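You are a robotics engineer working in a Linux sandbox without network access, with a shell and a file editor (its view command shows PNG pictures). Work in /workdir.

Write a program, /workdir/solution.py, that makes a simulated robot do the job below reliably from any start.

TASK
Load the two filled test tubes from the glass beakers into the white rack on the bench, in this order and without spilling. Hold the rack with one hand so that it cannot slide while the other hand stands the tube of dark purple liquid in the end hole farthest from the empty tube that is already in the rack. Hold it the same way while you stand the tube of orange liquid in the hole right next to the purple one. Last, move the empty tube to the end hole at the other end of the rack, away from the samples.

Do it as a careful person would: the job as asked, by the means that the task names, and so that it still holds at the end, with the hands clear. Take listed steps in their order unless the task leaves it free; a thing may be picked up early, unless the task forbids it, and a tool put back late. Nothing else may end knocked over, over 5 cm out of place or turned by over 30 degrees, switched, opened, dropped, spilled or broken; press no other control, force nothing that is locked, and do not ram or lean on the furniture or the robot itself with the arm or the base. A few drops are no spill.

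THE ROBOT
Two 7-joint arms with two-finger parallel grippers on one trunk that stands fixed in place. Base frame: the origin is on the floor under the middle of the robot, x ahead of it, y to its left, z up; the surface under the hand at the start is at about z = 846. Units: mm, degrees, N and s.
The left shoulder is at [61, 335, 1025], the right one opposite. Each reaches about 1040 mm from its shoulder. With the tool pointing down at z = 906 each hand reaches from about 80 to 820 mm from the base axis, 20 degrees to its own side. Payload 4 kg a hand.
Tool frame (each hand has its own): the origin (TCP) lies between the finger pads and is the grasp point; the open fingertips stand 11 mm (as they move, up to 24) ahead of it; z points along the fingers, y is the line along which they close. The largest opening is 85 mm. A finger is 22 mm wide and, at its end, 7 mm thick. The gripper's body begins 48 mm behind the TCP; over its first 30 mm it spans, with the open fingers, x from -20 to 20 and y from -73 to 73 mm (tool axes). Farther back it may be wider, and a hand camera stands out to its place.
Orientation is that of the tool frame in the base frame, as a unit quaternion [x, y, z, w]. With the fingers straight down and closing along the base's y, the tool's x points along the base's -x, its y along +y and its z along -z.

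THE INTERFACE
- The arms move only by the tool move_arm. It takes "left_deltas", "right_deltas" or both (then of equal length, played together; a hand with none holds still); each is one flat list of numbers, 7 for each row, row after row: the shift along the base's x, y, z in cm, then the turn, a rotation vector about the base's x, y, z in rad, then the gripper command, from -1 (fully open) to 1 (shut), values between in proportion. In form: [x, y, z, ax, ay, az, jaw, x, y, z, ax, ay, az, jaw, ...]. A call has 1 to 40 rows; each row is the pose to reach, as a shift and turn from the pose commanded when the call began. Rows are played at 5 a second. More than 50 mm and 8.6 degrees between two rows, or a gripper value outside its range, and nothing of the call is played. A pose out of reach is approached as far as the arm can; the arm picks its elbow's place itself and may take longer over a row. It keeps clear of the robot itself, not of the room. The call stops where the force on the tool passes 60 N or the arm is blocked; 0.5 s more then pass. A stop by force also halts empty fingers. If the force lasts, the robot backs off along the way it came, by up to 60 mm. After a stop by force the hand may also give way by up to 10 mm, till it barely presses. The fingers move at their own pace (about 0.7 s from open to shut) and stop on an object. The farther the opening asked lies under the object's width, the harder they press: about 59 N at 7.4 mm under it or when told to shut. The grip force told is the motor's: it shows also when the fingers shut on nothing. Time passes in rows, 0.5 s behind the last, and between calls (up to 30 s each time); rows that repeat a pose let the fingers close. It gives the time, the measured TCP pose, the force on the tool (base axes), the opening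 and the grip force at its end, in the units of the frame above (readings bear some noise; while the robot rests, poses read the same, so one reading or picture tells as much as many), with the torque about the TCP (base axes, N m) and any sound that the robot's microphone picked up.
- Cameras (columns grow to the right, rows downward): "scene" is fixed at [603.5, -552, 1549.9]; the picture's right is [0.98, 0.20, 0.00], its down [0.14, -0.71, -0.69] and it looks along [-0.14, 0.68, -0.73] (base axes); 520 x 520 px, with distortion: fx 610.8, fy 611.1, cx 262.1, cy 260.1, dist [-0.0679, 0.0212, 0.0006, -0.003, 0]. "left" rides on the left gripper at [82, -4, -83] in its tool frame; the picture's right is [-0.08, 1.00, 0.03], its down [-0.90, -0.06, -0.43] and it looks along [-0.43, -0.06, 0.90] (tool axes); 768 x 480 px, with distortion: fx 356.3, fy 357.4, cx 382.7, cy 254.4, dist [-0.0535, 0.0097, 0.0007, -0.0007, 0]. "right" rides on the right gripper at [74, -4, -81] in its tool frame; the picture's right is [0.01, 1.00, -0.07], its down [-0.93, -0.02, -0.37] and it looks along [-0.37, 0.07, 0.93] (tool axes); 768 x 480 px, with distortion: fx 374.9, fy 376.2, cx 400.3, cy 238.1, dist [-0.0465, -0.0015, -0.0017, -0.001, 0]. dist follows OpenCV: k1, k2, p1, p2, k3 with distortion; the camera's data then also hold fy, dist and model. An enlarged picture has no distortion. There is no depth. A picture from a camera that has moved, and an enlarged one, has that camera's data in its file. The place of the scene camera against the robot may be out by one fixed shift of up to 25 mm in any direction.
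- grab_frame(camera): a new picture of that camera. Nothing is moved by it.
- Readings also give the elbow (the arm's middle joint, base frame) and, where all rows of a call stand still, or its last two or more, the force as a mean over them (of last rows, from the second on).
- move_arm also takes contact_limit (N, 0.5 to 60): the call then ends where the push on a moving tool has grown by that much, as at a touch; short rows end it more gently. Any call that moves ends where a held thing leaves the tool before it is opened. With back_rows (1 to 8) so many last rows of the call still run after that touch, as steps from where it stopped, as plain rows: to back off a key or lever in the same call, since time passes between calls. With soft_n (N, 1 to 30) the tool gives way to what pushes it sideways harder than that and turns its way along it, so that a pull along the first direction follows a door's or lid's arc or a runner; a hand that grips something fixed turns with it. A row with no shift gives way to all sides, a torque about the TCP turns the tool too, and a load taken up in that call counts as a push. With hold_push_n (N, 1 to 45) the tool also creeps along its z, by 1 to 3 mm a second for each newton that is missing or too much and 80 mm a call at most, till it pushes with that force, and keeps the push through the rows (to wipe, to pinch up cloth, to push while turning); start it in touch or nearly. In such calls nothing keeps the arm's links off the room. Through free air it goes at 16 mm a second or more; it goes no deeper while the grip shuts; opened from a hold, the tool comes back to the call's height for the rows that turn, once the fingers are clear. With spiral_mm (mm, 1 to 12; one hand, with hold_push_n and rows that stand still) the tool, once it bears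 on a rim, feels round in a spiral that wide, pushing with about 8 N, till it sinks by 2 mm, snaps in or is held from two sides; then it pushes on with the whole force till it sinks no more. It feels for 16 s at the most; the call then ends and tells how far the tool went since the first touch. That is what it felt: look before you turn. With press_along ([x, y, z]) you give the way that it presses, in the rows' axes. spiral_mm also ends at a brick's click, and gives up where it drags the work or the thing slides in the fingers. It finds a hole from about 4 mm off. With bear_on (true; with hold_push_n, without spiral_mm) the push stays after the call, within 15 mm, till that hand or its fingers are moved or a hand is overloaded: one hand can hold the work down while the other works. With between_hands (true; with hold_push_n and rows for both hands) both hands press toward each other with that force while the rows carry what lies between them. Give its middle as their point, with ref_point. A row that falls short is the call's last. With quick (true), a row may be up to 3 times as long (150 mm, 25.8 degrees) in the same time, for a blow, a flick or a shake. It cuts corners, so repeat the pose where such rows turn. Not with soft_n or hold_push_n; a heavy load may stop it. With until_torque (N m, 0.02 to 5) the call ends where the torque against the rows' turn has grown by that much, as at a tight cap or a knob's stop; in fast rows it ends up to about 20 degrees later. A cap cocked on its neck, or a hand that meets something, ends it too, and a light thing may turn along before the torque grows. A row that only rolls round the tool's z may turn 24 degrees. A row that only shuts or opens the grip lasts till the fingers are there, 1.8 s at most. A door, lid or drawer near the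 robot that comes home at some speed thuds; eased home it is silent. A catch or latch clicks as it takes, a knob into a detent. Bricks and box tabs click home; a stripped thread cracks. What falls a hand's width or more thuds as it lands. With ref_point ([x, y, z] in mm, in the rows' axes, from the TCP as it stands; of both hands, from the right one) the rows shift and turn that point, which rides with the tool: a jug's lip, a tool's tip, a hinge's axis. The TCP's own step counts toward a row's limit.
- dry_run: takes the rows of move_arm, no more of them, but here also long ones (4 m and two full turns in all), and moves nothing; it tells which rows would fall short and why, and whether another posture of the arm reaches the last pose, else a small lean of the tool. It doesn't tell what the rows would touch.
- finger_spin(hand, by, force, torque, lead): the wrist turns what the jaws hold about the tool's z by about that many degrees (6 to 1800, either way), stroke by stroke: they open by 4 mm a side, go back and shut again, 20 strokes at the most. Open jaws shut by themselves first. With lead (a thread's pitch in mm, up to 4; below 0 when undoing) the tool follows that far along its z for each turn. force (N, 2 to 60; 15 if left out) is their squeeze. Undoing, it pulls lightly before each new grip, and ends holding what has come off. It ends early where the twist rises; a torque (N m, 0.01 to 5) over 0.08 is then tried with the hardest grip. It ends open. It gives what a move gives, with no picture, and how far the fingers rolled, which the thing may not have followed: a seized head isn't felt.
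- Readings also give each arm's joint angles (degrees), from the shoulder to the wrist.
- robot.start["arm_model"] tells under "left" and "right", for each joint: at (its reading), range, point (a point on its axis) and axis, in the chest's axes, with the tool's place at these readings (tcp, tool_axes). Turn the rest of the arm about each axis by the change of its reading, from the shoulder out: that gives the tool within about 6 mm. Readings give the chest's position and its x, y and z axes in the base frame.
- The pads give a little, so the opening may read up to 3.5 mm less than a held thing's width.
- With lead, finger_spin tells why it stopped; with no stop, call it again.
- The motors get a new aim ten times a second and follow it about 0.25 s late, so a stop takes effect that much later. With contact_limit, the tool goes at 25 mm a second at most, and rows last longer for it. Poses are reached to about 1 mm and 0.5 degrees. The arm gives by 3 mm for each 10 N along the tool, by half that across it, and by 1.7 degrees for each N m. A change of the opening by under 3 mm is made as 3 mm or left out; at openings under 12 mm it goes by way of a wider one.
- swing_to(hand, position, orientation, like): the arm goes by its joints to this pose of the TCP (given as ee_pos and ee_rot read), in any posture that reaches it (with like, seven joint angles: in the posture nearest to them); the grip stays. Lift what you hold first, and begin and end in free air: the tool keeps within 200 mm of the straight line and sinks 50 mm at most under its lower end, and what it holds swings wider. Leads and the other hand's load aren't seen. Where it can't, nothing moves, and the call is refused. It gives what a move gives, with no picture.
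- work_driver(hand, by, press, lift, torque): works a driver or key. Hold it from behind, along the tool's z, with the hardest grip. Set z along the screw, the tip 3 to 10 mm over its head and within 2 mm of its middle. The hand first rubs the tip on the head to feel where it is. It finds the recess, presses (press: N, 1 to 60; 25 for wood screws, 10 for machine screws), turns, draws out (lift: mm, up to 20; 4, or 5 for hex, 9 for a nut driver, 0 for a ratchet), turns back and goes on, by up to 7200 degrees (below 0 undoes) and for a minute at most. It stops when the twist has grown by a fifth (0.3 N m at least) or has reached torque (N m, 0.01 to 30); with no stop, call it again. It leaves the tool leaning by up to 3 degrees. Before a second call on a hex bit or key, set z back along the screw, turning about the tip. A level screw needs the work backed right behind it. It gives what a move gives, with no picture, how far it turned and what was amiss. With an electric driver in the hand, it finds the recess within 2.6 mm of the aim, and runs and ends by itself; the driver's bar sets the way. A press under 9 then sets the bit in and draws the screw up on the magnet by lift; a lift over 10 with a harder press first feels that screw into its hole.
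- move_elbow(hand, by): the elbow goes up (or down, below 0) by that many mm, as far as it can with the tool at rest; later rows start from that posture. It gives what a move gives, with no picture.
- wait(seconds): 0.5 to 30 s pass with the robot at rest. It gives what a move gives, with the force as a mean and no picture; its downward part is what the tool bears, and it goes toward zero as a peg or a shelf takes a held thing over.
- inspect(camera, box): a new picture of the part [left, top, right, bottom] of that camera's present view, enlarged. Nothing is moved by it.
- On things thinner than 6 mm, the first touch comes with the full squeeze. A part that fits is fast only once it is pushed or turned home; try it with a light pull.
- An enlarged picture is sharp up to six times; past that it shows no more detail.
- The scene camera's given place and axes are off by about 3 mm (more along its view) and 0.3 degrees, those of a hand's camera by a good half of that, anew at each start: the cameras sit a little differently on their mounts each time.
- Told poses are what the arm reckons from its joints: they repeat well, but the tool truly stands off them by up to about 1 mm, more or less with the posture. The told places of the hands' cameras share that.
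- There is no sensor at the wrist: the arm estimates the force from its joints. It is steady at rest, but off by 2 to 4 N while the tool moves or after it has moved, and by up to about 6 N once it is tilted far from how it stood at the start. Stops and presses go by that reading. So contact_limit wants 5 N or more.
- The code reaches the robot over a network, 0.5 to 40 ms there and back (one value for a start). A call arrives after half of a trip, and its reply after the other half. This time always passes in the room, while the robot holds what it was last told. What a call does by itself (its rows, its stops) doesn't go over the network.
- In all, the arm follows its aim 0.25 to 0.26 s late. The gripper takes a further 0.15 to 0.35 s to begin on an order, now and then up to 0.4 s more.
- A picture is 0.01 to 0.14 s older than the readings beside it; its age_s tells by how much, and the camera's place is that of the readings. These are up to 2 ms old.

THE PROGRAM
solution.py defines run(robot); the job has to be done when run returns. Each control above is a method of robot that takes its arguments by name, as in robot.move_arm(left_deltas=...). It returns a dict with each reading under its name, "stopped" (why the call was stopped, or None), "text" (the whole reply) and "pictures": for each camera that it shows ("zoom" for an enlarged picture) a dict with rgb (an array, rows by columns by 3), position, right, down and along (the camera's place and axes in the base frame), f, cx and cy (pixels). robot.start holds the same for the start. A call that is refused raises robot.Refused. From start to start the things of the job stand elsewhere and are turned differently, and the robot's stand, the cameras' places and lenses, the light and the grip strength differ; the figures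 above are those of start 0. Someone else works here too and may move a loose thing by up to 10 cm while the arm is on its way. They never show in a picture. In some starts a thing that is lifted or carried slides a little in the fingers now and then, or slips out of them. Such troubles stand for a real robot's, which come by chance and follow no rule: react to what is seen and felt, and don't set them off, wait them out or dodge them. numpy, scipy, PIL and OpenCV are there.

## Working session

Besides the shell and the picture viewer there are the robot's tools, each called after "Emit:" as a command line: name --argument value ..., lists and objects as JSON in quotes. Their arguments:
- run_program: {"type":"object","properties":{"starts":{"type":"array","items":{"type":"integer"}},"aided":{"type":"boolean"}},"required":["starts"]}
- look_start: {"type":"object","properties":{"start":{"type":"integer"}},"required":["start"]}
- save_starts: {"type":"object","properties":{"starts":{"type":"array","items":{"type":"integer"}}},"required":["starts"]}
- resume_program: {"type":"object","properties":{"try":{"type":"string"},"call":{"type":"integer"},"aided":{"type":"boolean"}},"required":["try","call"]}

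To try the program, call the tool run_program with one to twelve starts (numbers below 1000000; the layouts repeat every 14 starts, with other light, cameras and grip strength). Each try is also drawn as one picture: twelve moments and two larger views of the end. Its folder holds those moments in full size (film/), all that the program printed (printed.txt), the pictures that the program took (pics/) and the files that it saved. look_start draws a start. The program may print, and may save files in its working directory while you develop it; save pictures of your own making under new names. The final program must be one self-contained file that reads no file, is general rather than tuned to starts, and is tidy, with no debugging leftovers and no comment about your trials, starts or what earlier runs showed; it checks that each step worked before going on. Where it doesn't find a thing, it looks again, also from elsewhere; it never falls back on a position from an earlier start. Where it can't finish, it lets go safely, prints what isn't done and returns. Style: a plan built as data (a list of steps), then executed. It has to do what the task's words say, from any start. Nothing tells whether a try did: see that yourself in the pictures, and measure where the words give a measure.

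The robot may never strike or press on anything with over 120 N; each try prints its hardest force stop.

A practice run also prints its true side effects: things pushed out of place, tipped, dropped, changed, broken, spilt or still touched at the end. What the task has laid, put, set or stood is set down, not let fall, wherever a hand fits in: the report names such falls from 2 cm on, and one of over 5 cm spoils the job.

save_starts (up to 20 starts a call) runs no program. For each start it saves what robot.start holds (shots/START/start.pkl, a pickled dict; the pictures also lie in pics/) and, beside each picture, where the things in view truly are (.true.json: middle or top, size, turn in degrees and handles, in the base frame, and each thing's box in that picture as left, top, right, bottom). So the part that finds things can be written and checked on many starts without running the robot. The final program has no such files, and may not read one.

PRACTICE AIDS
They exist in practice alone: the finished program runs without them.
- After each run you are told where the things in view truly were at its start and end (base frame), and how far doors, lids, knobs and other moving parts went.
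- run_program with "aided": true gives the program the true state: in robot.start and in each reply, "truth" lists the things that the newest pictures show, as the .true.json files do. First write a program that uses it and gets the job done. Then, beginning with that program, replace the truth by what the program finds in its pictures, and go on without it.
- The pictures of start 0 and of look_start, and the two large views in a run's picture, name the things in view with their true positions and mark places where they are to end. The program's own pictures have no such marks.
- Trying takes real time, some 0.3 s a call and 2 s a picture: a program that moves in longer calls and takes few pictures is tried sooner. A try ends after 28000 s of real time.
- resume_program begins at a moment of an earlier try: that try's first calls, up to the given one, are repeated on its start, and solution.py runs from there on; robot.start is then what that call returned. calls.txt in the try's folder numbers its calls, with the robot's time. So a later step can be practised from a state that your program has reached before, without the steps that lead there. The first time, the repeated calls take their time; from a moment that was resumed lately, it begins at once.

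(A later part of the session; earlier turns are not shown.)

```bash
cd /workdir && wc -l src/*.py dev/*.py && cat src/00_head.py src/05_body.py src/10_view.py
```

```text
   49 src/00_head.py
  151 src/05_body.py
  108 src/10_view.py
  196 src/20_rack.py
  121 src/30_tubes.py
  176 src/40_plan.py
   92 src/50_robot.py
  230 src/60_job.py
   34 dev/base.py
   27 dev/e1.py
   22 dev/e2.py
   28 dev/e3.py
   14 dev/e4.py
   21 dev/grid.py
   33 dev/hooks.py
   18 dev/lib.py
   12 dev/mont.py
   15 dev/t1.py
   12 dev/t2.py
   18 dev/t3.py
   24 dev/t4.py
    7 dev/t5.py
 1408 total
"""Load two filled test tubes into a held rack, then move the empty tube to the far end.

Lengths are in mm, angles in degrees unless noted, and places in the robot's base frame.
"""
from dataclasses import dataclass, replace
from functools import cached_property, lru_cache
from itertools import product

import cv2
import numpy as np
from scipy import ndimage
from scipy.optimize import least_squares
from scipy.spatial.transform import Rotation

UP = np.array([0.0, 0.0, 1.0])
HANDS = ("left", "right")
SIDE = {"left": 1, "right": -1}
OTHER = {"left": "right", "right": "left"}


class Setback(Exception):
    """A step did not work, but may after a fresh look."""


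class GiveUp(Exception):
    """The job cannot be finished."""


def unit(v):
    return v / np.maximum(np.linalg.norm(v, axis=-1, keepdims=True), 1e-9)


def wrap(angle):
    return (angle + 180.0) % 360.0 - 180.0


def heading(yaw):
    return np.array([np.cos(np.radians(yaw)), np.sin(np.radians(yaw)), 0.0])


def bearing(v):
    return float(np.degrees(np.arctan2(v[1], v[0])))


def apart(a, b):
    """Horizontal distance between places."""
    return np.linalg.norm((np.asarray(a)[..., :2] - np.asarray(b)[..., :2]), axis=-1)


# ---------------------------------------------------------------- the robot's shape and reach
# A pose is [x, y, z, yaw, tilt, roll] of the TCP. The hand camera stands out toward yaw, and
# tilt swings the fingers from straight down toward that side. A ball is [x, y, z, radius].

FULL_GAP = 85.0
PAD_LENGTH = 37.5
FINGERS_DOWN = np.diag([1.0, -1.0, -1.0])
TRUNK = np.array([[20, 0, z, 45] for z in range(900, 1700, 60)]
                 + [[85, y, 850, 65] for y in range(-420, 421, 60)], float)


def frames(poses):
    """Tool axes, as matrix columns, of one pose or many."""
    poses = np.asarray(poses, float)
    angles = poses[..., 3:].reshape(-1, 3) * [1, -1, 1]
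    turned = Rotation.from_euler("ZYX", angles, degrees=True).as_matrix() @ FINGERS_DOWN
    return turned.reshape(poses.shape[:-1] + (3, 3))


def to_pose(position, frame, near_yaw):
    yaw, pitch, roll = Rotation.from_matrix(frame @ FINGERS_DOWN).as_euler("ZYX", degrees=True)
    return np.array([*position, near_yaw + wrap(yaw - near_yaw), -pitch, roll])


def shifted(pose, by):
    return pose + np.r_[by, 0, 0, 0]


def at_height(pose, z):
    pose = np.array(pose, float)
    pose[..., 2] = z
    return pose


def fingertip(gap):
    """How far the fingertips stand ahead of the TCP at an opening."""
    return float(np.interp(gap, [20, 46, 65, 85], [24.3, 22.0, 18.0, 11.0]))


def hand_boxes(gap):
    """The hand as boxes [low corner, high corner] in the tool frame."""
    half, tip = gap / 2, fingertip(gap)
    span = max(66, half + 32)
    finger = np.array([[[-11, half, tip - PAD_LENGTH], [11, half + 7.5, tip]],
                       [[-9, half + 7, tip - 45], [9, half + 14, tip - 6]],
                       [[-14, half + 1, tip - 62], [14, half + 32, tip - 39]]])
    body = np.array([[[-20, -half - 14, -85], [20, half + 14, tip - 62]],
                     [[-14, -span, -95], [14, span, tip - 66]],
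                     [[-20, -43, -105], [20, 43, -50]],
                     [[-39, -39, -260], [39, 39, -103]],
                     [[-57, -24, -121], [-30, 24, -83]],
                     [[35, -48, -167], [81, 48, -137]],
                     [[35, -14, -128], [70, 14, -100]],
                     [[60, -22, -120], [101, 22, -79]]])
    return np.concatenate([finger, np.sort(finger * [1, -1, 1], axis=1), body])


def hand_solids(pose, gap, margin):
    """Corner points of each of the hand's boxes, in the base frame."""
    boxes = hand_boxes(gap) + np.array([[-margin], [margin]])
    return [np.array(list(product(*box.T))) @ frames(pose).T + pose[:3] for box in boxes]


def hand_balls(pose, gap):
    balls = []
    for low, high in hand_boxes(gap):
        radius = (high - low).min() / 2
        counts = np.ceil((high - low - 2 * radius) / max(1.2 * radius, 12)).astype(int) + 1
        axes = [np.linspace(a + radius, b - radius, n) for a, b, n in zip(low, high, counts)]
        balls += [[*centre, 1.15 * radius] for centre in product(*axes)]
    balls = np.array(balls)
    return np.c_[balls[:, :3] @ frames(pose).T + pose[:3], balls[:, 3]]


def string_of_balls(start, end, radius, count):
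    centres = np.linspace(start, end, count, axis=-2)
    return np.concatenate([centres, np.full(centres.shape[:-1] + (1,), radius)], axis=-1)


def hand_room(poses, gap, balls):
    """For each pose, the least distance from the hand to the balls."""
    boxes = hand_boxes(gap).astype(np.float32)
    middle, half = boxes.mean(axis=1), (boxes[:, 1] - boxes[:, 0]) / 2
    room = []
    for pose, frame in zip(poses, frames(poses)):
        local = ((balls[:, :3] - pose[:3]) @ frame).astype(np.float32)
        near = (np.abs(local - [22, 0, -118]) < [150, 145, 215] + balls[:, 3:]).all(axis=1)
        out = np.abs(local[near, None] - middle) - half
        distance = np.linalg.norm(np.maximum(out, 0), axis=-1) + np.minimum(out.max(axis=-1), 0)
        room.append((distance - balls[near, 3:]).min(initial=70.0))
    return np.array(room)


def ball_room(groups, balls):
    """For each group of balls, its least distance to the other balls."""
    a, b = groups[..., :3], balls[:, :3]
    square = (a * a).sum(-1)[..., None] + (b * b).sum(-1) - 2 * a @ b.T
    distance = np.sqrt(np.maximum(square, 0)) - groups[..., 3:] - balls[:, 3]
    return distance.min(axis=(-1, -2), initial=70.0)


class Arm:
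    """Predicts an arm's joints along a path of the tool, moving them as little as it can."""

    def __init__(self, start, hand):
        model = start["arm_model"][hand]
        chest, axes = np.array(start["chest position"]), np.array(start["chest axes"])
        self.zero = np.array(model["at"])
        self.axes = unit(np.array(model["axis"])) @ axes
        self.points = np.array(list(model["point"]) + [model["tcp"]]) @ axes + chest
        self.tool = (np.array(model["tool_axes"]) @ axes).T
        self.limits = np.array(model["range"], float)
        self.limits[3, 0] += 12  # a nearly straight elbow follows poorly
        self.shoulder = self.points[1]

    def forward(self, joints):
        """Points on the joint axes and the TCP, the joint axes, and the tool frame."""
        turn = np.broadcast_to(np.eye(3), (len(joints), 3, 3))
        points, axes = [np.tile(self.points[0], (len(joints), 1))], []
        for i, angle in enumerate(np.radians(joints - self.zero).T):
            axes.append(turn @ self.axes[i])
            turn = turn @ Rotation.from_rotvec(angle[:, None] * self.axes[i]).as_matrix()
            points.append(points[-1] + turn @ (self.points[i + 1] - self.points[i]))
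        return np.stack(points, axis=1), np.stack(axes, axis=1), turn @ self.tool

    def follow(self, joints, paths):
        """Joints along paths [path, step, pose], and each step's margin to the joints' ends."""
        joints = np.array(np.broadcast_to(joints, (len(paths), 7)), float)
        track, margins = [], []
        for poses in paths.transpose(1, 0, 2):
            wanted = frames(poses)
            for _ in range(3):
                points, axes, tool = self.forward(joints)
                twist = Rotation.from_matrix(wanted @ tool.transpose(0, 2, 1)).as_rotvec()
                error = np.c_[poses[:, :3] - points[:, 7], 300 * twist]
                rates = np.concatenate([np.cross(axes, points[:, 7:] - points[:, :7]), 300 * axes], axis=2)
                pull = np.linalg.solve(rates.transpose(0, 2, 1) @ rates + 50 * np.eye(6), error[..., None])
                joints = joints + np.clip(np.degrees(rates @ pull)[..., 0], -25, 25)
            margin = np.minimum(joints - self.limits[:, 0], self.limits[:, 1] - joints).min(axis=1)
            margins.append(np.where(np.linalg.norm(error, axis=1) < 4, margin, np.minimum(margin, -10)))
            track.append(joints)
        return np.stack(track, axis=1), np.stack(margins, axis=1)

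    def balls(self, joints):
        """Upper arm, forearm and wrist as balls, for each set of joint angles."""
        points = self.forward(np.atleast_2d(joints))[0]
        return np.concatenate([string_of_balls(points[:, 2], points[:, 3], 55, 4),
                               string_of_balls(points[:, 3], points[:, 5], 50, 7),
                               string_of_balls(points[:, 5], points[:, 6], 44, 4)[:, 1:3]], axis=1)


# ---------------------------------------------------------------- pictures

LEVEL_FOCAL = 330.0
LEVEL_HALF = 460


class View:
    """A picture with its camera model and a mask of the pixels that the robot does not hide."""

    def __init__(self, picture, camera):
        self.camera = camera
        self.rgb = np.log(np.asarray(picture["rgb"], np.float32) + 25.0)
        self.grey = self.rgb.mean(axis=2)
        self.origin = np.array(picture["position"], float)
        self.axes = np.array([picture["right"], picture["down"], picture["along"]], float)
        self.focal = np.array([picture["f"], picture.get("fy", picture["f"])], float)
        self.centre = np.array([picture["cx"], picture["cy"]], float)
        self.dist = np.array(picture.get("dist", np.zeros(5)), float)
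        self.free = np.ones(self.grey.shape, np.float32)

    def remount(self, change):
        """Correct the camera's place by a shift and a turn (rad) along its own axes."""
        shift, turn = change.reshape(2, 3) @ self.axes
        self.origin = self.origin + shift
        self.axes = Rotation.from_rotvec(turn).apply(self.axes)

    def project(self, points):
        """Pixel places of points; those outside the lens's field land far off the picture."""
        local = (points - self.origin) @ self.axes.T
        depth = np.maximum(local[..., 2], 1e-3)
        x, y = np.clip(local[..., 0] / depth, -30, 30), np.clip(local[..., 1] / depth, -30, 30)
        fade = np.minimum(1.0, 3.0 / np.maximum(x * x + y * y, 1e-9))
        xx, yy, xy = x * x * fade, y * y * fade, x * y * fade
        r2 = xx + yy
        k1, k2, p1, p2, k3 = self.dist
        gain = 1 + r2 * (k1 + r2 * (k2 + r2 * k3))
        bent = np.stack([x * gain + 2 * p1 * xy + p2 * (r2 + 2 * xx),
                         y * gain + 2 * p2 * xy + p1 * (r2 + 2 * yy)], axis=-1)
        return bent * self.focal + self.centre

    def pixel_size(self, point):
        return max((point - self.origin) @ self.axes[2], 1.0) / self.focal[0]

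    def slant(self, point):
        """Angle between the line of sight to a point and straight down."""
        return np.degrees(np.arctan2(apart(point, self.origin), self.origin[2] - point[2]))

    def sample(self, points, image=None):
        """Log brightness at a 2-d array of points, and whether each is in plain sight."""
        pixels = np.clip(self.project(points), -9000, 9000).astype(np.float32)
        values = cv2.remap(self.grey if image is None else image, pixels, None, cv2.INTER_LINEAR,
                           borderMode=cv2.BORDER_REPLICATE)
        return values, cv2.remap(self.free, pixels, None, cv2.INTER_LINEAR) > 0.99

    def sees(self, points):
        return self.sample(np.atleast_2d(points)[None])[1][0]

    def hide(self, solids):
        """Mask convex solids, each given by points on its outside."""
        for points in solids:
            depth = (points - self.origin) @ self.axes[2]
            if depth.mean() > 25:
                pixels = self.project(points[depth > 5]).astype(np.int32)
                cv2.fillConvexPoly(self.free, cv2.convexHull(pixels), 0.0)

    @cached_property
    def lines(self):
        """Dark lines as seen straight down from the camera: doubled direction (2) and sight (1)."""
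        reach = np.full(2, LEVEL_HALF)
        grey, seen = self.sample(self.origin + level_grid(-reach, reach, -LEVEL_FOCAL, 1))
        xx, xy, yy = (ndimage.gaussian_filter(grey, 1.3, order) for order in ((2, 0), (1, 1), (0, 2)))
        spread = np.hypot(xx - yy, 2 * xy) + 1e-9
        depth = np.clip(xx + yy, 0, spread)
        noise = max(4 * np.median(spread[seen]) if seen.any() else 0, 0.007)
        seen = ndimage.minimum_filter(seen, 7)
        weight = seen * depth ** 2 / (depth ** 2 + noise ** 2) / spread
        return np.dstack([(xx - yy) * weight, 2 * xy * weight, seen]).astype(np.float32)

    def lines_on(self, grid):
        """The dark lines, cast onto a horizontal grid."""
        zoom = LEVEL_FOCAL / max(self.origin[2] - grid[0, 0, 2], 1.0)
        step = zoom * (grid[1, 0, 0] - grid[0, 0, 0])
        row, column = zoom * (grid[0, 0, :2] - self.origin[:2]) + LEVEL_HALF
        return cv2.warpAffine(self.lines, np.array([[step, 0, column], [0, step, row]]), grid.shape[1::-1],
                              flags=cv2.INTER_LINEAR | cv2.WARP_INVERSE_MAP)


def level_grid(low, high, z, step):
    """Points of a horizontal grid, indexed [x, y]."""
    x, y = np.meshgrid(np.arange(low[0], high[0], step), np.arange(low[1], high[1], step), indexing="ij")
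    return np.stack([x, y, np.full(x.shape, float(z))], axis=-1)


def peaks(score, floor, size, most):
    """Indices of the highest local maxima of a score map."""
    found = np.argwhere((score > floor) & (score == ndimage.maximum_filter(score, size)))
    return sorted(map(tuple, found), key=lambda index: -score[index])[:most]


def crest(profiles, offsets):
    """Place and height of the maximum of each profile, between its samples."""
    rows = np.arange(len(profiles))
    at = profiles[:, 1:-1].argmax(axis=1) + 1
    before, top, after = profiles[rows, at - 1], profiles[rows, at], profiles[rows, at + 1]
    part = np.clip(0.5 * (after - before) / np.maximum(2 * top - before - after, 1e-9), -1, 1)
    return offsets[at] + part * (offsets[1] - offsets[0]), top
```

```bash
cd /workdir && cat src/20_rack.py
```

```text
# ---------------------------------------------------------------- the rack
# Proportions of the rack and the tubes; their common scale is measured at each start.

RACK_LENGTH, RACK_WIDTH, RACK_HEIGHT, RACK_FLOOR = 168.0, 44.0, 75.0, 4.0
HOLES, PITCH, HOLE_WIDTH, PLATE = 6, 26.0, 21.0, 3.0
TUBE_LENGTH, TUBE_RADIUS, MOUTH_RADIUS = 150.0, 9.0, 8.9
LIQUID_RADIUS, LIQUID_HEIGHT = 7.6, 65.0
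WORK_AREA = (np.array([190.0, -540.0]), np.array([860.0, 560.0]))


@dataclass(frozen=True)
class Rack:
    """The middle of the top plate, the direction in which the holes are counted, and the scale."""

    x: float
    y: float
    z: float
    yaw: float
    scale: float

    @property
    def top(self):
        return np.array([self.x, self.y, self.z])

    @property
    def axes(self):
        return np.array([heading(self.yaw), heading(self.yaw + 90), UP])

    @property
    def bench(self):
        return self.z - RACK_HEIGHT * self.scale

    @property
    def mouth_height(self):
        """Height of the mouth of a tube that stands upright."""
        return self.bench + (RACK_FLOOR + TUBE_LENGTH) * self.scale

    def place(self, local):
        return self.top + self.scale * np.asarray(local, float) @ self.axes

    def local(self, points):
        return (points - self.top) @ self.axes.T / self.scale

    def hole(self, index):
        return self.place([(index - (HOLES - 1) / 2) * PITCH, 0, 0])

    def covers(self, points, margin):
        return (np.abs(self.local(points)[..., :2]) < np.array([RACK_LENGTH, RACK_WIDTH]) / 2 + margin).all(-1)

    def balls(self):
        local = list(product(np.linspace(-76, 76, 13), (-14, 0, 14), (-8, -37, -67)))
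        return np.c_[self.place(local), np.full(len(local), 9 * self.scale)]


@lru_cache
def plate_edges():
    """Points on the edges of the top plate, and the directions that lead off the plate there."""
    points, normals = [], []
    for normal in np.array([[1, 0, 0], [-1, 0, 0], [0, 1, 0], [0, -1, 0]], float):
        along = np.cross(UP, normal)
        row = [[(hole - (HOLES - 1) / 2) * PITCH, 0, 0] - normal * HOLE_WIDTH / 2 + along * offset
               for hole in range(HOLES) for offset in (-7.5, -2.5, 2.5, 7.5)]
        half = np.array([RACK_LENGTH, RACK_WIDTH, 0]) / 2
        row += [half * (normal + along * part) for part in np.linspace(-0.9, 0.9, 18 if normal[1] else 8)]
        points += row
        normals += [normal] * len(row)
    return np.array(points), np.array(normals)


@lru_cache(maxsize=1)
def plate_spectra(shape, step):
    """Spectra of the top plate's outline at every third degree, for grids of this shape and step."""
    x, y = np.meshgrid(*[np.arange(-100, 100.01, 0.5)] * 2, indexing="ij")
    holes = (np.abs(x % PITCH - PITCH / 2) < HOLE_WIDTH / 2) & (np.abs(y) < HOLE_WIDTH / 2)
    plate = (np.abs(x) < RACK_LENGTH / 2) & (np.abs(y) < RACK_WIDTH / 2)
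    plate = 0.5 * plate - (holes & (np.abs(x) < HOLES * PITCH / 2))
    plate = ndimage.gaussian_filter(plate.astype(np.float32), step)
    spectra = {}
    for yaw in range(0, 180, 3):
        turn = cv2.getRotationMatrix2D((200, 200), yaw, 0.5 / step)
        turn[:, 2] += np.array(shape[::-1]) // 2 - 200
        spectra[yaw] = cv2.dft(np.fft.ifftshift(cv2.warpAffine(plate, turn, shape[::-1])))
    return spectra


def plate_match(view, z, scale):
    """The best match of the top plate at a given height and scale: (score, rack)."""
    step, shape = 2.5, (320, 512)
    low = np.mean(WORK_AREA, axis=0) - np.array(shape) * step * scale / 2
    grid = level_grid(low, low + (np.array(shape) - 0.5) * step * scale, z, step * scale)
    grey, seen = view.sample(grid, cv2.GaussianBlur(view.grey, None, 0.8))
    slope = np.array(np.gradient(grey)) * ndimage.minimum_filter(seen, 3)
    slope /= np.hypot(*slope) + 0.03
    spectrum = cv2.dft(-np.gradient(slope[0], axis=0) - np.gradient(slope[1], axis=1))
    matches = []
    for yaw, plate in plate_spectra(shape, step).items():
        score = cv2.idft(cv2.mulSpectrums(spectrum, plate, 0, conjB=True), flags=cv2.DFT_SCALE)
        _, best, _, (column, row) = cv2.minMaxLoc(score)
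        matches.append((best, Rack(*grid[row, column], yaw, scale)))
    return max(matches, key=lambda match: match[0])


def rack_evidence(view, rack):
    """How well a picture bears a rack out, up to 1."""
    points, normals = plate_edges()
    reach = np.clip(1.5 * view.pixel_size(rack.top), 1.5, 2.5) * np.array([-1, 1])
    grey, seen = view.sample(rack.place(points[:, None] + normals[:, None] * reach[:, None]))
    seen = seen.all(axis=1)
    return (np.tanh((grey[:, 0] - grey[:, 1]) / 0.06) * seen).sum() / max(seen.sum(), 50)


def edge_planes(view, rack, reach):
    """Plate edges that a picture shows: points on the rack, and normals of the planes of sight."""
    local, normals = plate_edges()
    points, outward = rack.place(local), normals @ rack.axes
    pixel = view.pixel_size(rack.top)
    offsets = np.arange(-reach - pixel, reach + pixel + 1e-6, np.clip(pixel / 2, 0.15, 0.4))
    grey, seen = view.sample(points[:, None] + outward[:, None] * offsets[:, None])
    found, strength = crest(-ndimage.gaussian_filter1d(grey, 1.5, axis=1, order=1, mode="nearest"), offsets)
    sight = view.origin - points
    wall = PLATE * (sight * outward).sum(axis=1) / np.maximum(sight[:, 2], 1)
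    clear = seen.all(axis=1) & (wall < 0.5) & (strength * pixel / (offsets[1] - offsets[0]) > 0.012)
    planes = unit(np.cross(sight - outward * found[:, None], np.cross(UP, outward)))
    return local[clear], planes[clear]


def fit_rack(view, rack, free):
    """Move a rack's free values until its edges lie on those in a picture."""
    for reach in (3.0, 2.0, 1.2):
        local, planes = edge_planes(view, rack, reach)
        before = np.array([getattr(rack, name) for name in free], float)

        def misfit(change):
            trial = replace(rack, **dict(zip(free, before + change)))
            return np.r_[((trial.place(local) - view.origin) * planes).sum(axis=1), 0.02 * change]

        best = least_squares(misfit, np.zeros(len(free)), loss="cauchy", f_scale=0.4 * reach)
        rack = replace(rack, **dict(zip(free, before + best.x)))
    return rack


def sight_rack(view, rack, reach=9):
    """The rack as one picture shows it near where it is expected, or None."""
    shifts = np.arange(-reach, reach + 1, 3)
    near = [replace(rack, x=rack.x + x, y=rack.y + y) for x, y in product(shifts, shifts)]
    rack = fit_rack(view, max(near, key=lambda trial: rack_evidence(view, trial)), ("x", "y", "yaw"))
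    return rack if rack_evidence(view, rack) > 0.62 else None


def search_rack(view, heights, scale):
    """The rack anywhere in one picture, at one of the given heights, or None."""
    _, guess = max((plate_match(view, z, scale) for z in heights), key=lambda match: match[0])
    free = ("x", "y", "yaw", "z")[:3 + (len(heights) > 1)]
    fits = [fit_rack(view, Rack(*guess.place([holes * PITCH, 0, 0]), guess.yaw, scale), free)
            for holes in (0, -1, 1)]
    rack = max(fits, key=lambda trial: rack_evidence(view, trial))
    whole = view.sees(rack.place(plate_edges()[0])).mean() > 0.9
    return rack if whole and rack_evidence(view, rack) > 0.7 else None


def cross_sightings(first, second):
    """The rack on which two (view, rack) sightings from different places agree, or None."""
    (view_a, a), (view_b, b) = first, second
    sights = np.array([(a.top - view_a.origin) / a.scale, (view_b.origin - b.top) / b.scale]).T
    baseline = view_b.origin - view_a.origin
    scales = np.linalg.lstsq(sights, baseline, rcond=None)[0]
    if (np.linalg.norm(baseline) > 100 and np.linalg.norm(sights @ scales - baseline) < 14
            and abs(scales[0] - scales[1]) < 0.035 and abs(wrap(2 * (a.yaw - b.yaw))) < 8):
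        middle = (view_a.origin + view_b.origin + sights @ (scales * [1, -1])) / 2
        return Rack(*middle, a.yaw, scales.mean())
    return None


def adjust_rack(views, rack):
    """Fit the rack to many pictures, along with a shift and turn of each hand camera on its mount."""
    sightings = [(view, sight_rack(view, rack)) for view in views]
    sightings = [(view, *edge_planes(view, seen, 1.2)) for view, seen in sightings if seen]
    spread = np.r_[[1.8] * 3, [0.003] * 3]
    before = np.array([rack.x, rack.y, rack.z, rack.yaw, rack.scale])

    def unpack(values):
        mounts = dict(zip(HANDS, values[5:].reshape(2, 6) * spread))
        return Rack(*(before + values[:5] * [1, 1, 1, 1, 0.01])), mounts

    def misfit(values):
        trial, mounts = unpack(values)
        errors = [0.01 * values[:5], np.repeat(values[5:], 25) / 5]
        for view, local, planes in sightings:
            shift, turn = mounts[view.camera].reshape(2, 3) @ view.axes
            errors.append(0.5 * ((trial.place(local) - view.origin - shift)
                                 * (planes + np.cross(turn, planes))).sum(axis=1))
        return np.concatenate(errors)

    return unpack(least_squares(misfit, np.zeros(17), loss="soft_l1", f_scale=0.4).x)
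```

```bash
cd /workdir && cat src/30_tubes.py src/40_plan.py
```

```text
# ---------------------------------------------------------------- tubes, beakers and other things

@dataclass(frozen=True)
class Tube:
    """The middle of a tube's mouth, the direction from its tip to its mouth, and its scale."""

    mouth: np.ndarray
    axis: np.ndarray
    scale: float

    @property
    def tip(self):
        return self.mouth - self.axis * TUBE_LENGTH * self.scale

    def in_tool(self, pose):
        return Tube((self.mouth - pose[:3]) @ frames(pose), self.axis @ frames(pose), self.scale)

    def from_tool(self, poses):
        return Tube(poses[..., :3] + frames(poses) @ self.mouth, frames(poses) @ self.axis, self.scale)

    def balls(self, count=16):
        radius = TUBE_RADIUS * self.scale
        return string_of_balls(self.tip + self.axis * radius, self.mouth - self.axis * 3, radius + 0.5, count)


@dataclass(frozen=True)
class Beaker:
    rim: np.ndarray
    radius: float

    def balls(self):
        ring = self.rim + self.radius * np.array([heading(yaw) for yaw in range(0, 360, 12)])
        wall = np.concatenate([ring, ring[::2] - 30 * UP, ring[::2] - 60 * UP])
        return np.c_[wall, np.full(len(wall), 2.0)]


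def ring_scores(field, radius, step, doubt):
    """How well summed dark lines form a ring about each point of their grid, up to 1."""
    span = np.arange(-int(radius / step) - 3, int(radius / step) + 4) * step
    x, y = np.meshgrid(span, span, indexing="ij")
    band = np.exp(-0.5 * ((np.hypot(x, y) - radius) / max(0.5 * step, 0.35)) ** 2)
    angle, band = 2 * np.arctan2(y, x), band / band.sum()
    cosine, sine, sight = (cv2.filter2D(field[..., i], -1, kernel, borderType=cv2.BORDER_CONSTANT)
                           for i, kernel in enumerate((band * np.cos(angle), band * np.sin(angle), band)))
    return (cosine + sine) / (sight + doubt)


def find_rings(views, area, heights, radii, step, floor):
    """Level rings that the pictures agree on, best first: (score, middle, radius)."""
    found = []
    for z in heights:
        grid = level_grid(*area, z, step)
        field = sum(view.lines_on(grid) for view in views)
        for radius in radii:
            score = ring_scores(field, radius, step, doubt=0.15 * len(views))
            found += [(score[index], grid[index], radius) for index in peaks(score, floor, 7, 10)]
    rings = []
    for ring in sorted(found, key=lambda ring: -ring[0]):
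        if all(apart(ring[1], other[1]) > 1.7 * ring[2] for other in rings):
            rings.append(ring)
    return rings


def around(point, reach):
    return point[:2] - reach, point[:2] + reach


def sight_mouth(view, expected, scale, reach):
    """The tube's mouth that one picture shows near where it is expected, or None."""
    radius = MOUTH_RADIUS * scale
    rings = find_rings([view], around(expected, reach + 14), [expected[2]],
                       radius * np.array([0.96, 1.0, 1.04]), 0.4, floor=0.35)
    return next((middle for _, middle, _ in rings if apart(middle, expected) < reach), None)


def find_mouths(views, rack):
    """Mouths of all tubes that stand upright."""
    rings = find_rings(views, WORK_AREA, rack.mouth_height + np.arange(-4, 3, 2),
                       [MOUTH_RADIUS * rack.scale], 1.0, floor=0.3)
    return [np.r_[middle[:2], rack.mouth_height] for _, middle, _ in rings]


def find_beakers(views, rack):
    rings = find_rings(views, WORK_AREA, rack.bench + np.arange(72, 125, 4), np.arange(26, 44, 1.5), 2.0, 0.3)
    return [Beaker(middle, radius) for _, middle, radius in rings]


def liquid_tint(views, tube):
    """How much darker the foot of a tube is than what lies beside it, in log red, green and blue."""
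    tints = []
    column = tube.tip + np.linspace(12, LIQUID_HEIGHT - 10, 12)[:, None] * tube.axis * tube.scale
    for view in views:
        across = np.cross(tube.axis, unit(column[6] - view.origin))
        colours, seen = view.sample(column[:, None] + np.outer([-3, 0, 3, -14, 14], unit(across)), view.rgb)
        if seen.all() and np.linalg.norm(across) > 0.35:
            tints.append(np.median(colours[:, 3:], axis=(0, 1)) - np.median(colours[:, :3], axis=(0, 1)))
    return np.median(tints, axis=0) if tints else np.zeros(3)


def find_clutter(views, rack, beakers):
    """Everything else that stands on the bench, as columns of balls under edges that the pictures agree on."""
    grid = level_grid(*WORK_AREA, 0, 1.5)
    tops = np.zeros(grid.shape[:2], np.float32)
    for height in range(32, 320, 3):
        grid[..., 2] = rack.bench + height
        field = cv2.GaussianBlur(sum(view.lines_on(grid) for view in views), None, 0.6)
        lines = field[..., :2] / (field[..., 2:] + 1.5)
        edge = (np.hypot(lines[..., 0], lines[..., 1]) > 0.33) & (field[..., 2] > 2.5)
        lines *= edge[..., None]
        mean = cv2.blur(np.dstack([lines, np.hypot(lines[..., 0], lines[..., 1])]), (21, 21))
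        tops[edge & (mean[..., 2] - np.hypot(mean[..., 0], mean[..., 1]) > 0.015)] = height
    tops[rack.covers(grid, 12)] = 0
    for beaker in beakers:
        tops[apart(grid, beaker.rim) < beaker.radius + 12] = 0
    balls, cell = [], 12
    tops = ndimage.maximum_filter(tops, cell)[cell // 2::cell, cell // 2::cell]
    for point, top in zip(grid[cell // 2::cell, cell // 2::cell][tops > 0], tops[tops > 0]):
        balls += [[*point[:2], rack.bench + top - drop, min(8 + drop / 8, 18)] for drop in np.arange(8, top, 30)]
    return np.array(balls).reshape(-1, 4)


# ---------------------------------------------------------------- choosing grasps and routes
# Choices are ranked by a cost; one that reaches BLOCKED would collide or is out of reach.

BLOCKED = 50.0
GRIP_DEPTH = 21.0
TUBE_GAP, RELEASE_GAP, RACK_GAP = 44.0, 32.0, 74.0
HOVER = 18.0
READY_JOINTS = [10.0, 0.0, 0.0, 80.0, 0.0, 80.0, 0.0]


def squeeze(room, wanted, least):
    """The cost of having less room than wanted."""
    return np.clip(1 - room / wanted, 0, 2) ** 2 + BLOCKED * (room < least)


@dataclass(frozen=True)
class Obstacles:
    """Balls for the job's own things (known closely), for other things, and for the robot."""

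    things: np.ndarray
    clutter: np.ndarray
    robot: np.ndarray

    def robot_cost(self, poses, gap, arms):
        return squeeze(np.minimum(hand_room(poses, gap, self.robot), ball_room(arms, self.robot) - 10), 45, 10)

    def room_cost(self, poses, gap, arms):
        clutter = np.minimum(hand_room(poses, gap, self.clutter), ball_room(arms, self.clutter))
        things = np.minimum(hand_room(poses, gap, self.things), ball_room(arms, self.things) - 15)
        return 2 * squeeze(clutter, 40, 2) + 2 * squeeze(things, 6, 0)

    def load_cost(self, tubes):
        balls = tubes.balls(10)
        return (3 * squeeze(ball_room(balls, self.clutter), 40, 2) + squeeze(ball_room(balls, self.robot), 35, 3)
                + 2 * squeeze(ball_room(balls, self.things), 25, 1))


@dataclass(frozen=True)
class Grip:
    """How a hand takes a tube: its tilt, and how far ahead of the pads' middle the tube lies."""

    tilt: float
    lead: float

    def pose(self, tube, yaw):
        """The tool's pose that has this grip on a tube."""
        lean = Rotation.align_vectors([tube.axis], [UP])[0].as_matrix()
        frame = lean @ frames([0, 0, 0, yaw, self.tilt, 0])
        pads = tube.mouth - GRIP_DEPTH * tube.axis - self.lead * lean @ heading(yaw)
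        return to_pose(pads - frame[:, 2] * (fingertip(20) - PAD_LENGTH / 2), frame, yaw)


GRIPS = [Grip(tilt, lead) for tilt in (12, 20, 28, 36, 46) for lead in (0, 4, -4)]


class Stances:
    """Poses that an arm could come down to from a given rise above them, with the cost of each."""

    def __init__(self, arm, poses, rise, gap, obstacles):
        self.poses, self.gap = np.array(poses), gap
        self.raised = shifted(self.poses, rise * UP)
        points, _, tool = arm.forward(np.array([READY_JOINTS]))
        ready = to_pose(points[0, 7], tool[0], 0)
        paths = np.concatenate([np.linspace(ready, self.raised, 14, axis=1),
                                np.linspace(self.raised, self.poses, 4, axis=1)], axis=1)
        joints, margins = arm.follow(READY_JOINTS, paths)
        self.arms = arm.balls(joints[:, -1])
        self.cost = 1.5 * squeeze(margins.min(axis=1), 25, 3)
        able = self.cost < BLOCKED
        if able.any():
            self.cost[able] += obstacles.room_cost(self.poses[able], gap, self.arms[able])

    def cost_beside(self, obstacles):
        """The costs with the rest of the robot in the way, too."""
        cost, able = self.cost.copy(), self.cost < BLOCKED
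        if able.any():
            cost[able] += np.maximum(*(obstacles.robot_cost(poses[able], self.gap, self.arms[able])
                                       for poses in (self.poses, self.raised)))
        return cost


def outward_yaw(arm, point, yaw):
    """The same yaw, counted within half a turn of the way from the shoulder to a point."""
    outward = bearing(point - arm.shoulder)
    return outward + wrap(yaw - outward)


class Transfer:
    """The ways for one arm to take a tube from where it is to where it should stand."""

    def __init__(self, arm, tube, lift, goal, rack, obstacles):
        self.goal, self.lift = goal, lift
        self.rise = (RACK_HEIGHT - RACK_FLOOR) * rack.scale + HOVER
        self.pick_yaws = bearing(tube.mouth - arm.shoulder) + np.arange(-100, 101, 20)
        self.place_yaws = outward_yaw(arm, goal.mouth, rack.yaw + np.arange(0, 360, 15))
        self.picks = Stances(arm, [grip.pose(tube, yaw) for grip in GRIPS for yaw in self.pick_yaws],
                             lift, TUBE_GAP, obstacles)
        self.places = Stances(arm, [grip.pose(goal, yaw) for grip in GRIPS for yaw in self.place_yaws],
                              self.rise, RELEASE_GAP, obstacles)
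        for stances in (self.picks, self.places):
            room = hand_room(stances.poses, 2 * TUBE_RADIUS * rack.scale - 4, obstacles.things)
            stances.cost += 2 * squeeze(room, 5, -1.5)

    def ranked(self, obstacles, count):
        """The best ways: (cost, grip, pose at the pick, pose with the tube in its hole)."""
        picks = self.picks.cost_beside(obstacles).reshape(len(GRIPS), -1, 1)
        places = self.places.cost_beside(obstacles).reshape(len(GRIPS), 1, -1)
        liking = np.array([0.02 * abs(grip.lead) + 0.0003 * (grip.tilt - 24) ** 2 for grip in GRIPS])
        turn = 0.1 * ((self.pick_yaws[:, None] - self.place_yaws) / 90) ** 2
        cost = picks + places + turn + liking[:, None, None]
        best = zip(*np.unravel_index(np.argsort(cost, axis=None)[:count], cost.shape))
        return [(cost[g, a, b], GRIPS[g], GRIPS[g].pose(self.goal, self.place_yaws[b]),
                 self.picks.poses[g * len(self.pick_yaws) + a]) for g, a, b in best]


def rack_grasps(arm, rack):
    """Poses that clamp one end of the rack across its width, and how much each is disliked."""
    poses, dislike = [], []
    for end, tilt in product((1, -1), (10, 20, 30, 40, 50, 60, 68, -15, -25, -35, -45, -55)):
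        inward = rack.yaw + (180 if end > 0 else 0)
        pose = np.r_[rack.top, outward_yaw(arm, rack.top, inward + (180 if tilt < 0 else 0)), tilt, 0]
        pads = rack.place([end * (RACK_LENGTH / 2 - 5), 0, -11])
        pose[:3] = pads - frames(pose)[:, 2] * (fingertip(RACK_WIDTH) - PAD_LENGTH / 2)
        poses.append(pose)
        dislike.append(0.5 * (tilt < 0) + 0.0003 * (abs(tilt) - 30) ** 2)
    return np.array(poses), np.array(dislike)


def detours(start, goal, bench):
    """Routes from one pose to another, as corner poses: straight, higher up and to either side."""
    way, routes = bearing(goal - start), []
    last_leg = min(70.0, 0.3 * apart(start, goal) + 5)
    for level, raise_start, raise_goal, side, entry in product(
            bench + np.array([0, 250, 310, 370, 440]), (0, 1), (0, 1), (0, 80, -80, 170, -170), (0, 75, -75)):
        first, second = start + 0.4 * (goal - start), start + 0.85 * (goal - start)
        first[:3] += side * heading(way + 90)
        second[:2] = goal[:2] - last_leg * heading(way + entry)[:2]
        route = np.array([start, start, first, second, goal, goal])
        route[1:5, 2] = np.maximum(route[1:5, 2], level * np.array([raise_start, 1, 1, raise_goal]))
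        routes.append(route)
    return np.unique(routes, axis=0)


def resample(route, count=None, step=None):
    """Evenly spaced poses along a route's corners, without its first pose; a degree counts as 4 mm."""
    legs = np.maximum(np.linalg.norm(np.diff(route[:, :3], axis=0), axis=1),
                      4 * np.linalg.norm(np.diff(route[:, 3:], axis=0), axis=1))
    along = np.r_[0, np.cumsum(legs + 1e-6)]
    count = count or int(np.ceil(along[-1] / step))
    return np.array([np.interp(np.linspace(0, along[-1], count + 1)[1:], along, values) for values in route.T]).T


def best_route(arm, joints, start, goal, gap, load, obstacles, bench):
    """The cheapest route: (cost, corner poses, joint angles at its end)."""
    routes = detours(start, goal, bench)
    paths = np.array([resample(route, count=36) for route in routes])
    track, margins = arm.follow(joints, paths)
    length = np.linalg.norm(np.diff(routes[..., :3], axis=1), axis=2).sum(axis=1)
    base = length / 600 + squeeze(margins[:, 2:].min(axis=1), 15, 1)
    best = (np.inf, None, None)
    for i in np.argsort(base):
        if base[i] >= min(best[0], BLOCKED):
            break
        cost = base[i]
        if load is not None:
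            carried = obstacles.load_cost(load.from_tool(resample(routes[i], step=8)))
            cost += carried.sum() / 6 + BLOCKED * (carried.max() >= BLOCKED)
        if cost < best[0]:
            arms = arm.balls(track[i])
            tight = obstacles.room_cost(paths[i], gap, arms) + obstacles.robot_cost(paths[i], gap, arms)
            cost += tight.mean() + tight[1:].max() - min(max(tight[0], tight[-1]), BLOCKED / 10) * (tight.max() < BLOCKED)
        if cost < best[0]:
            best = (cost, routes[i], track[i, -1])
    return best
```

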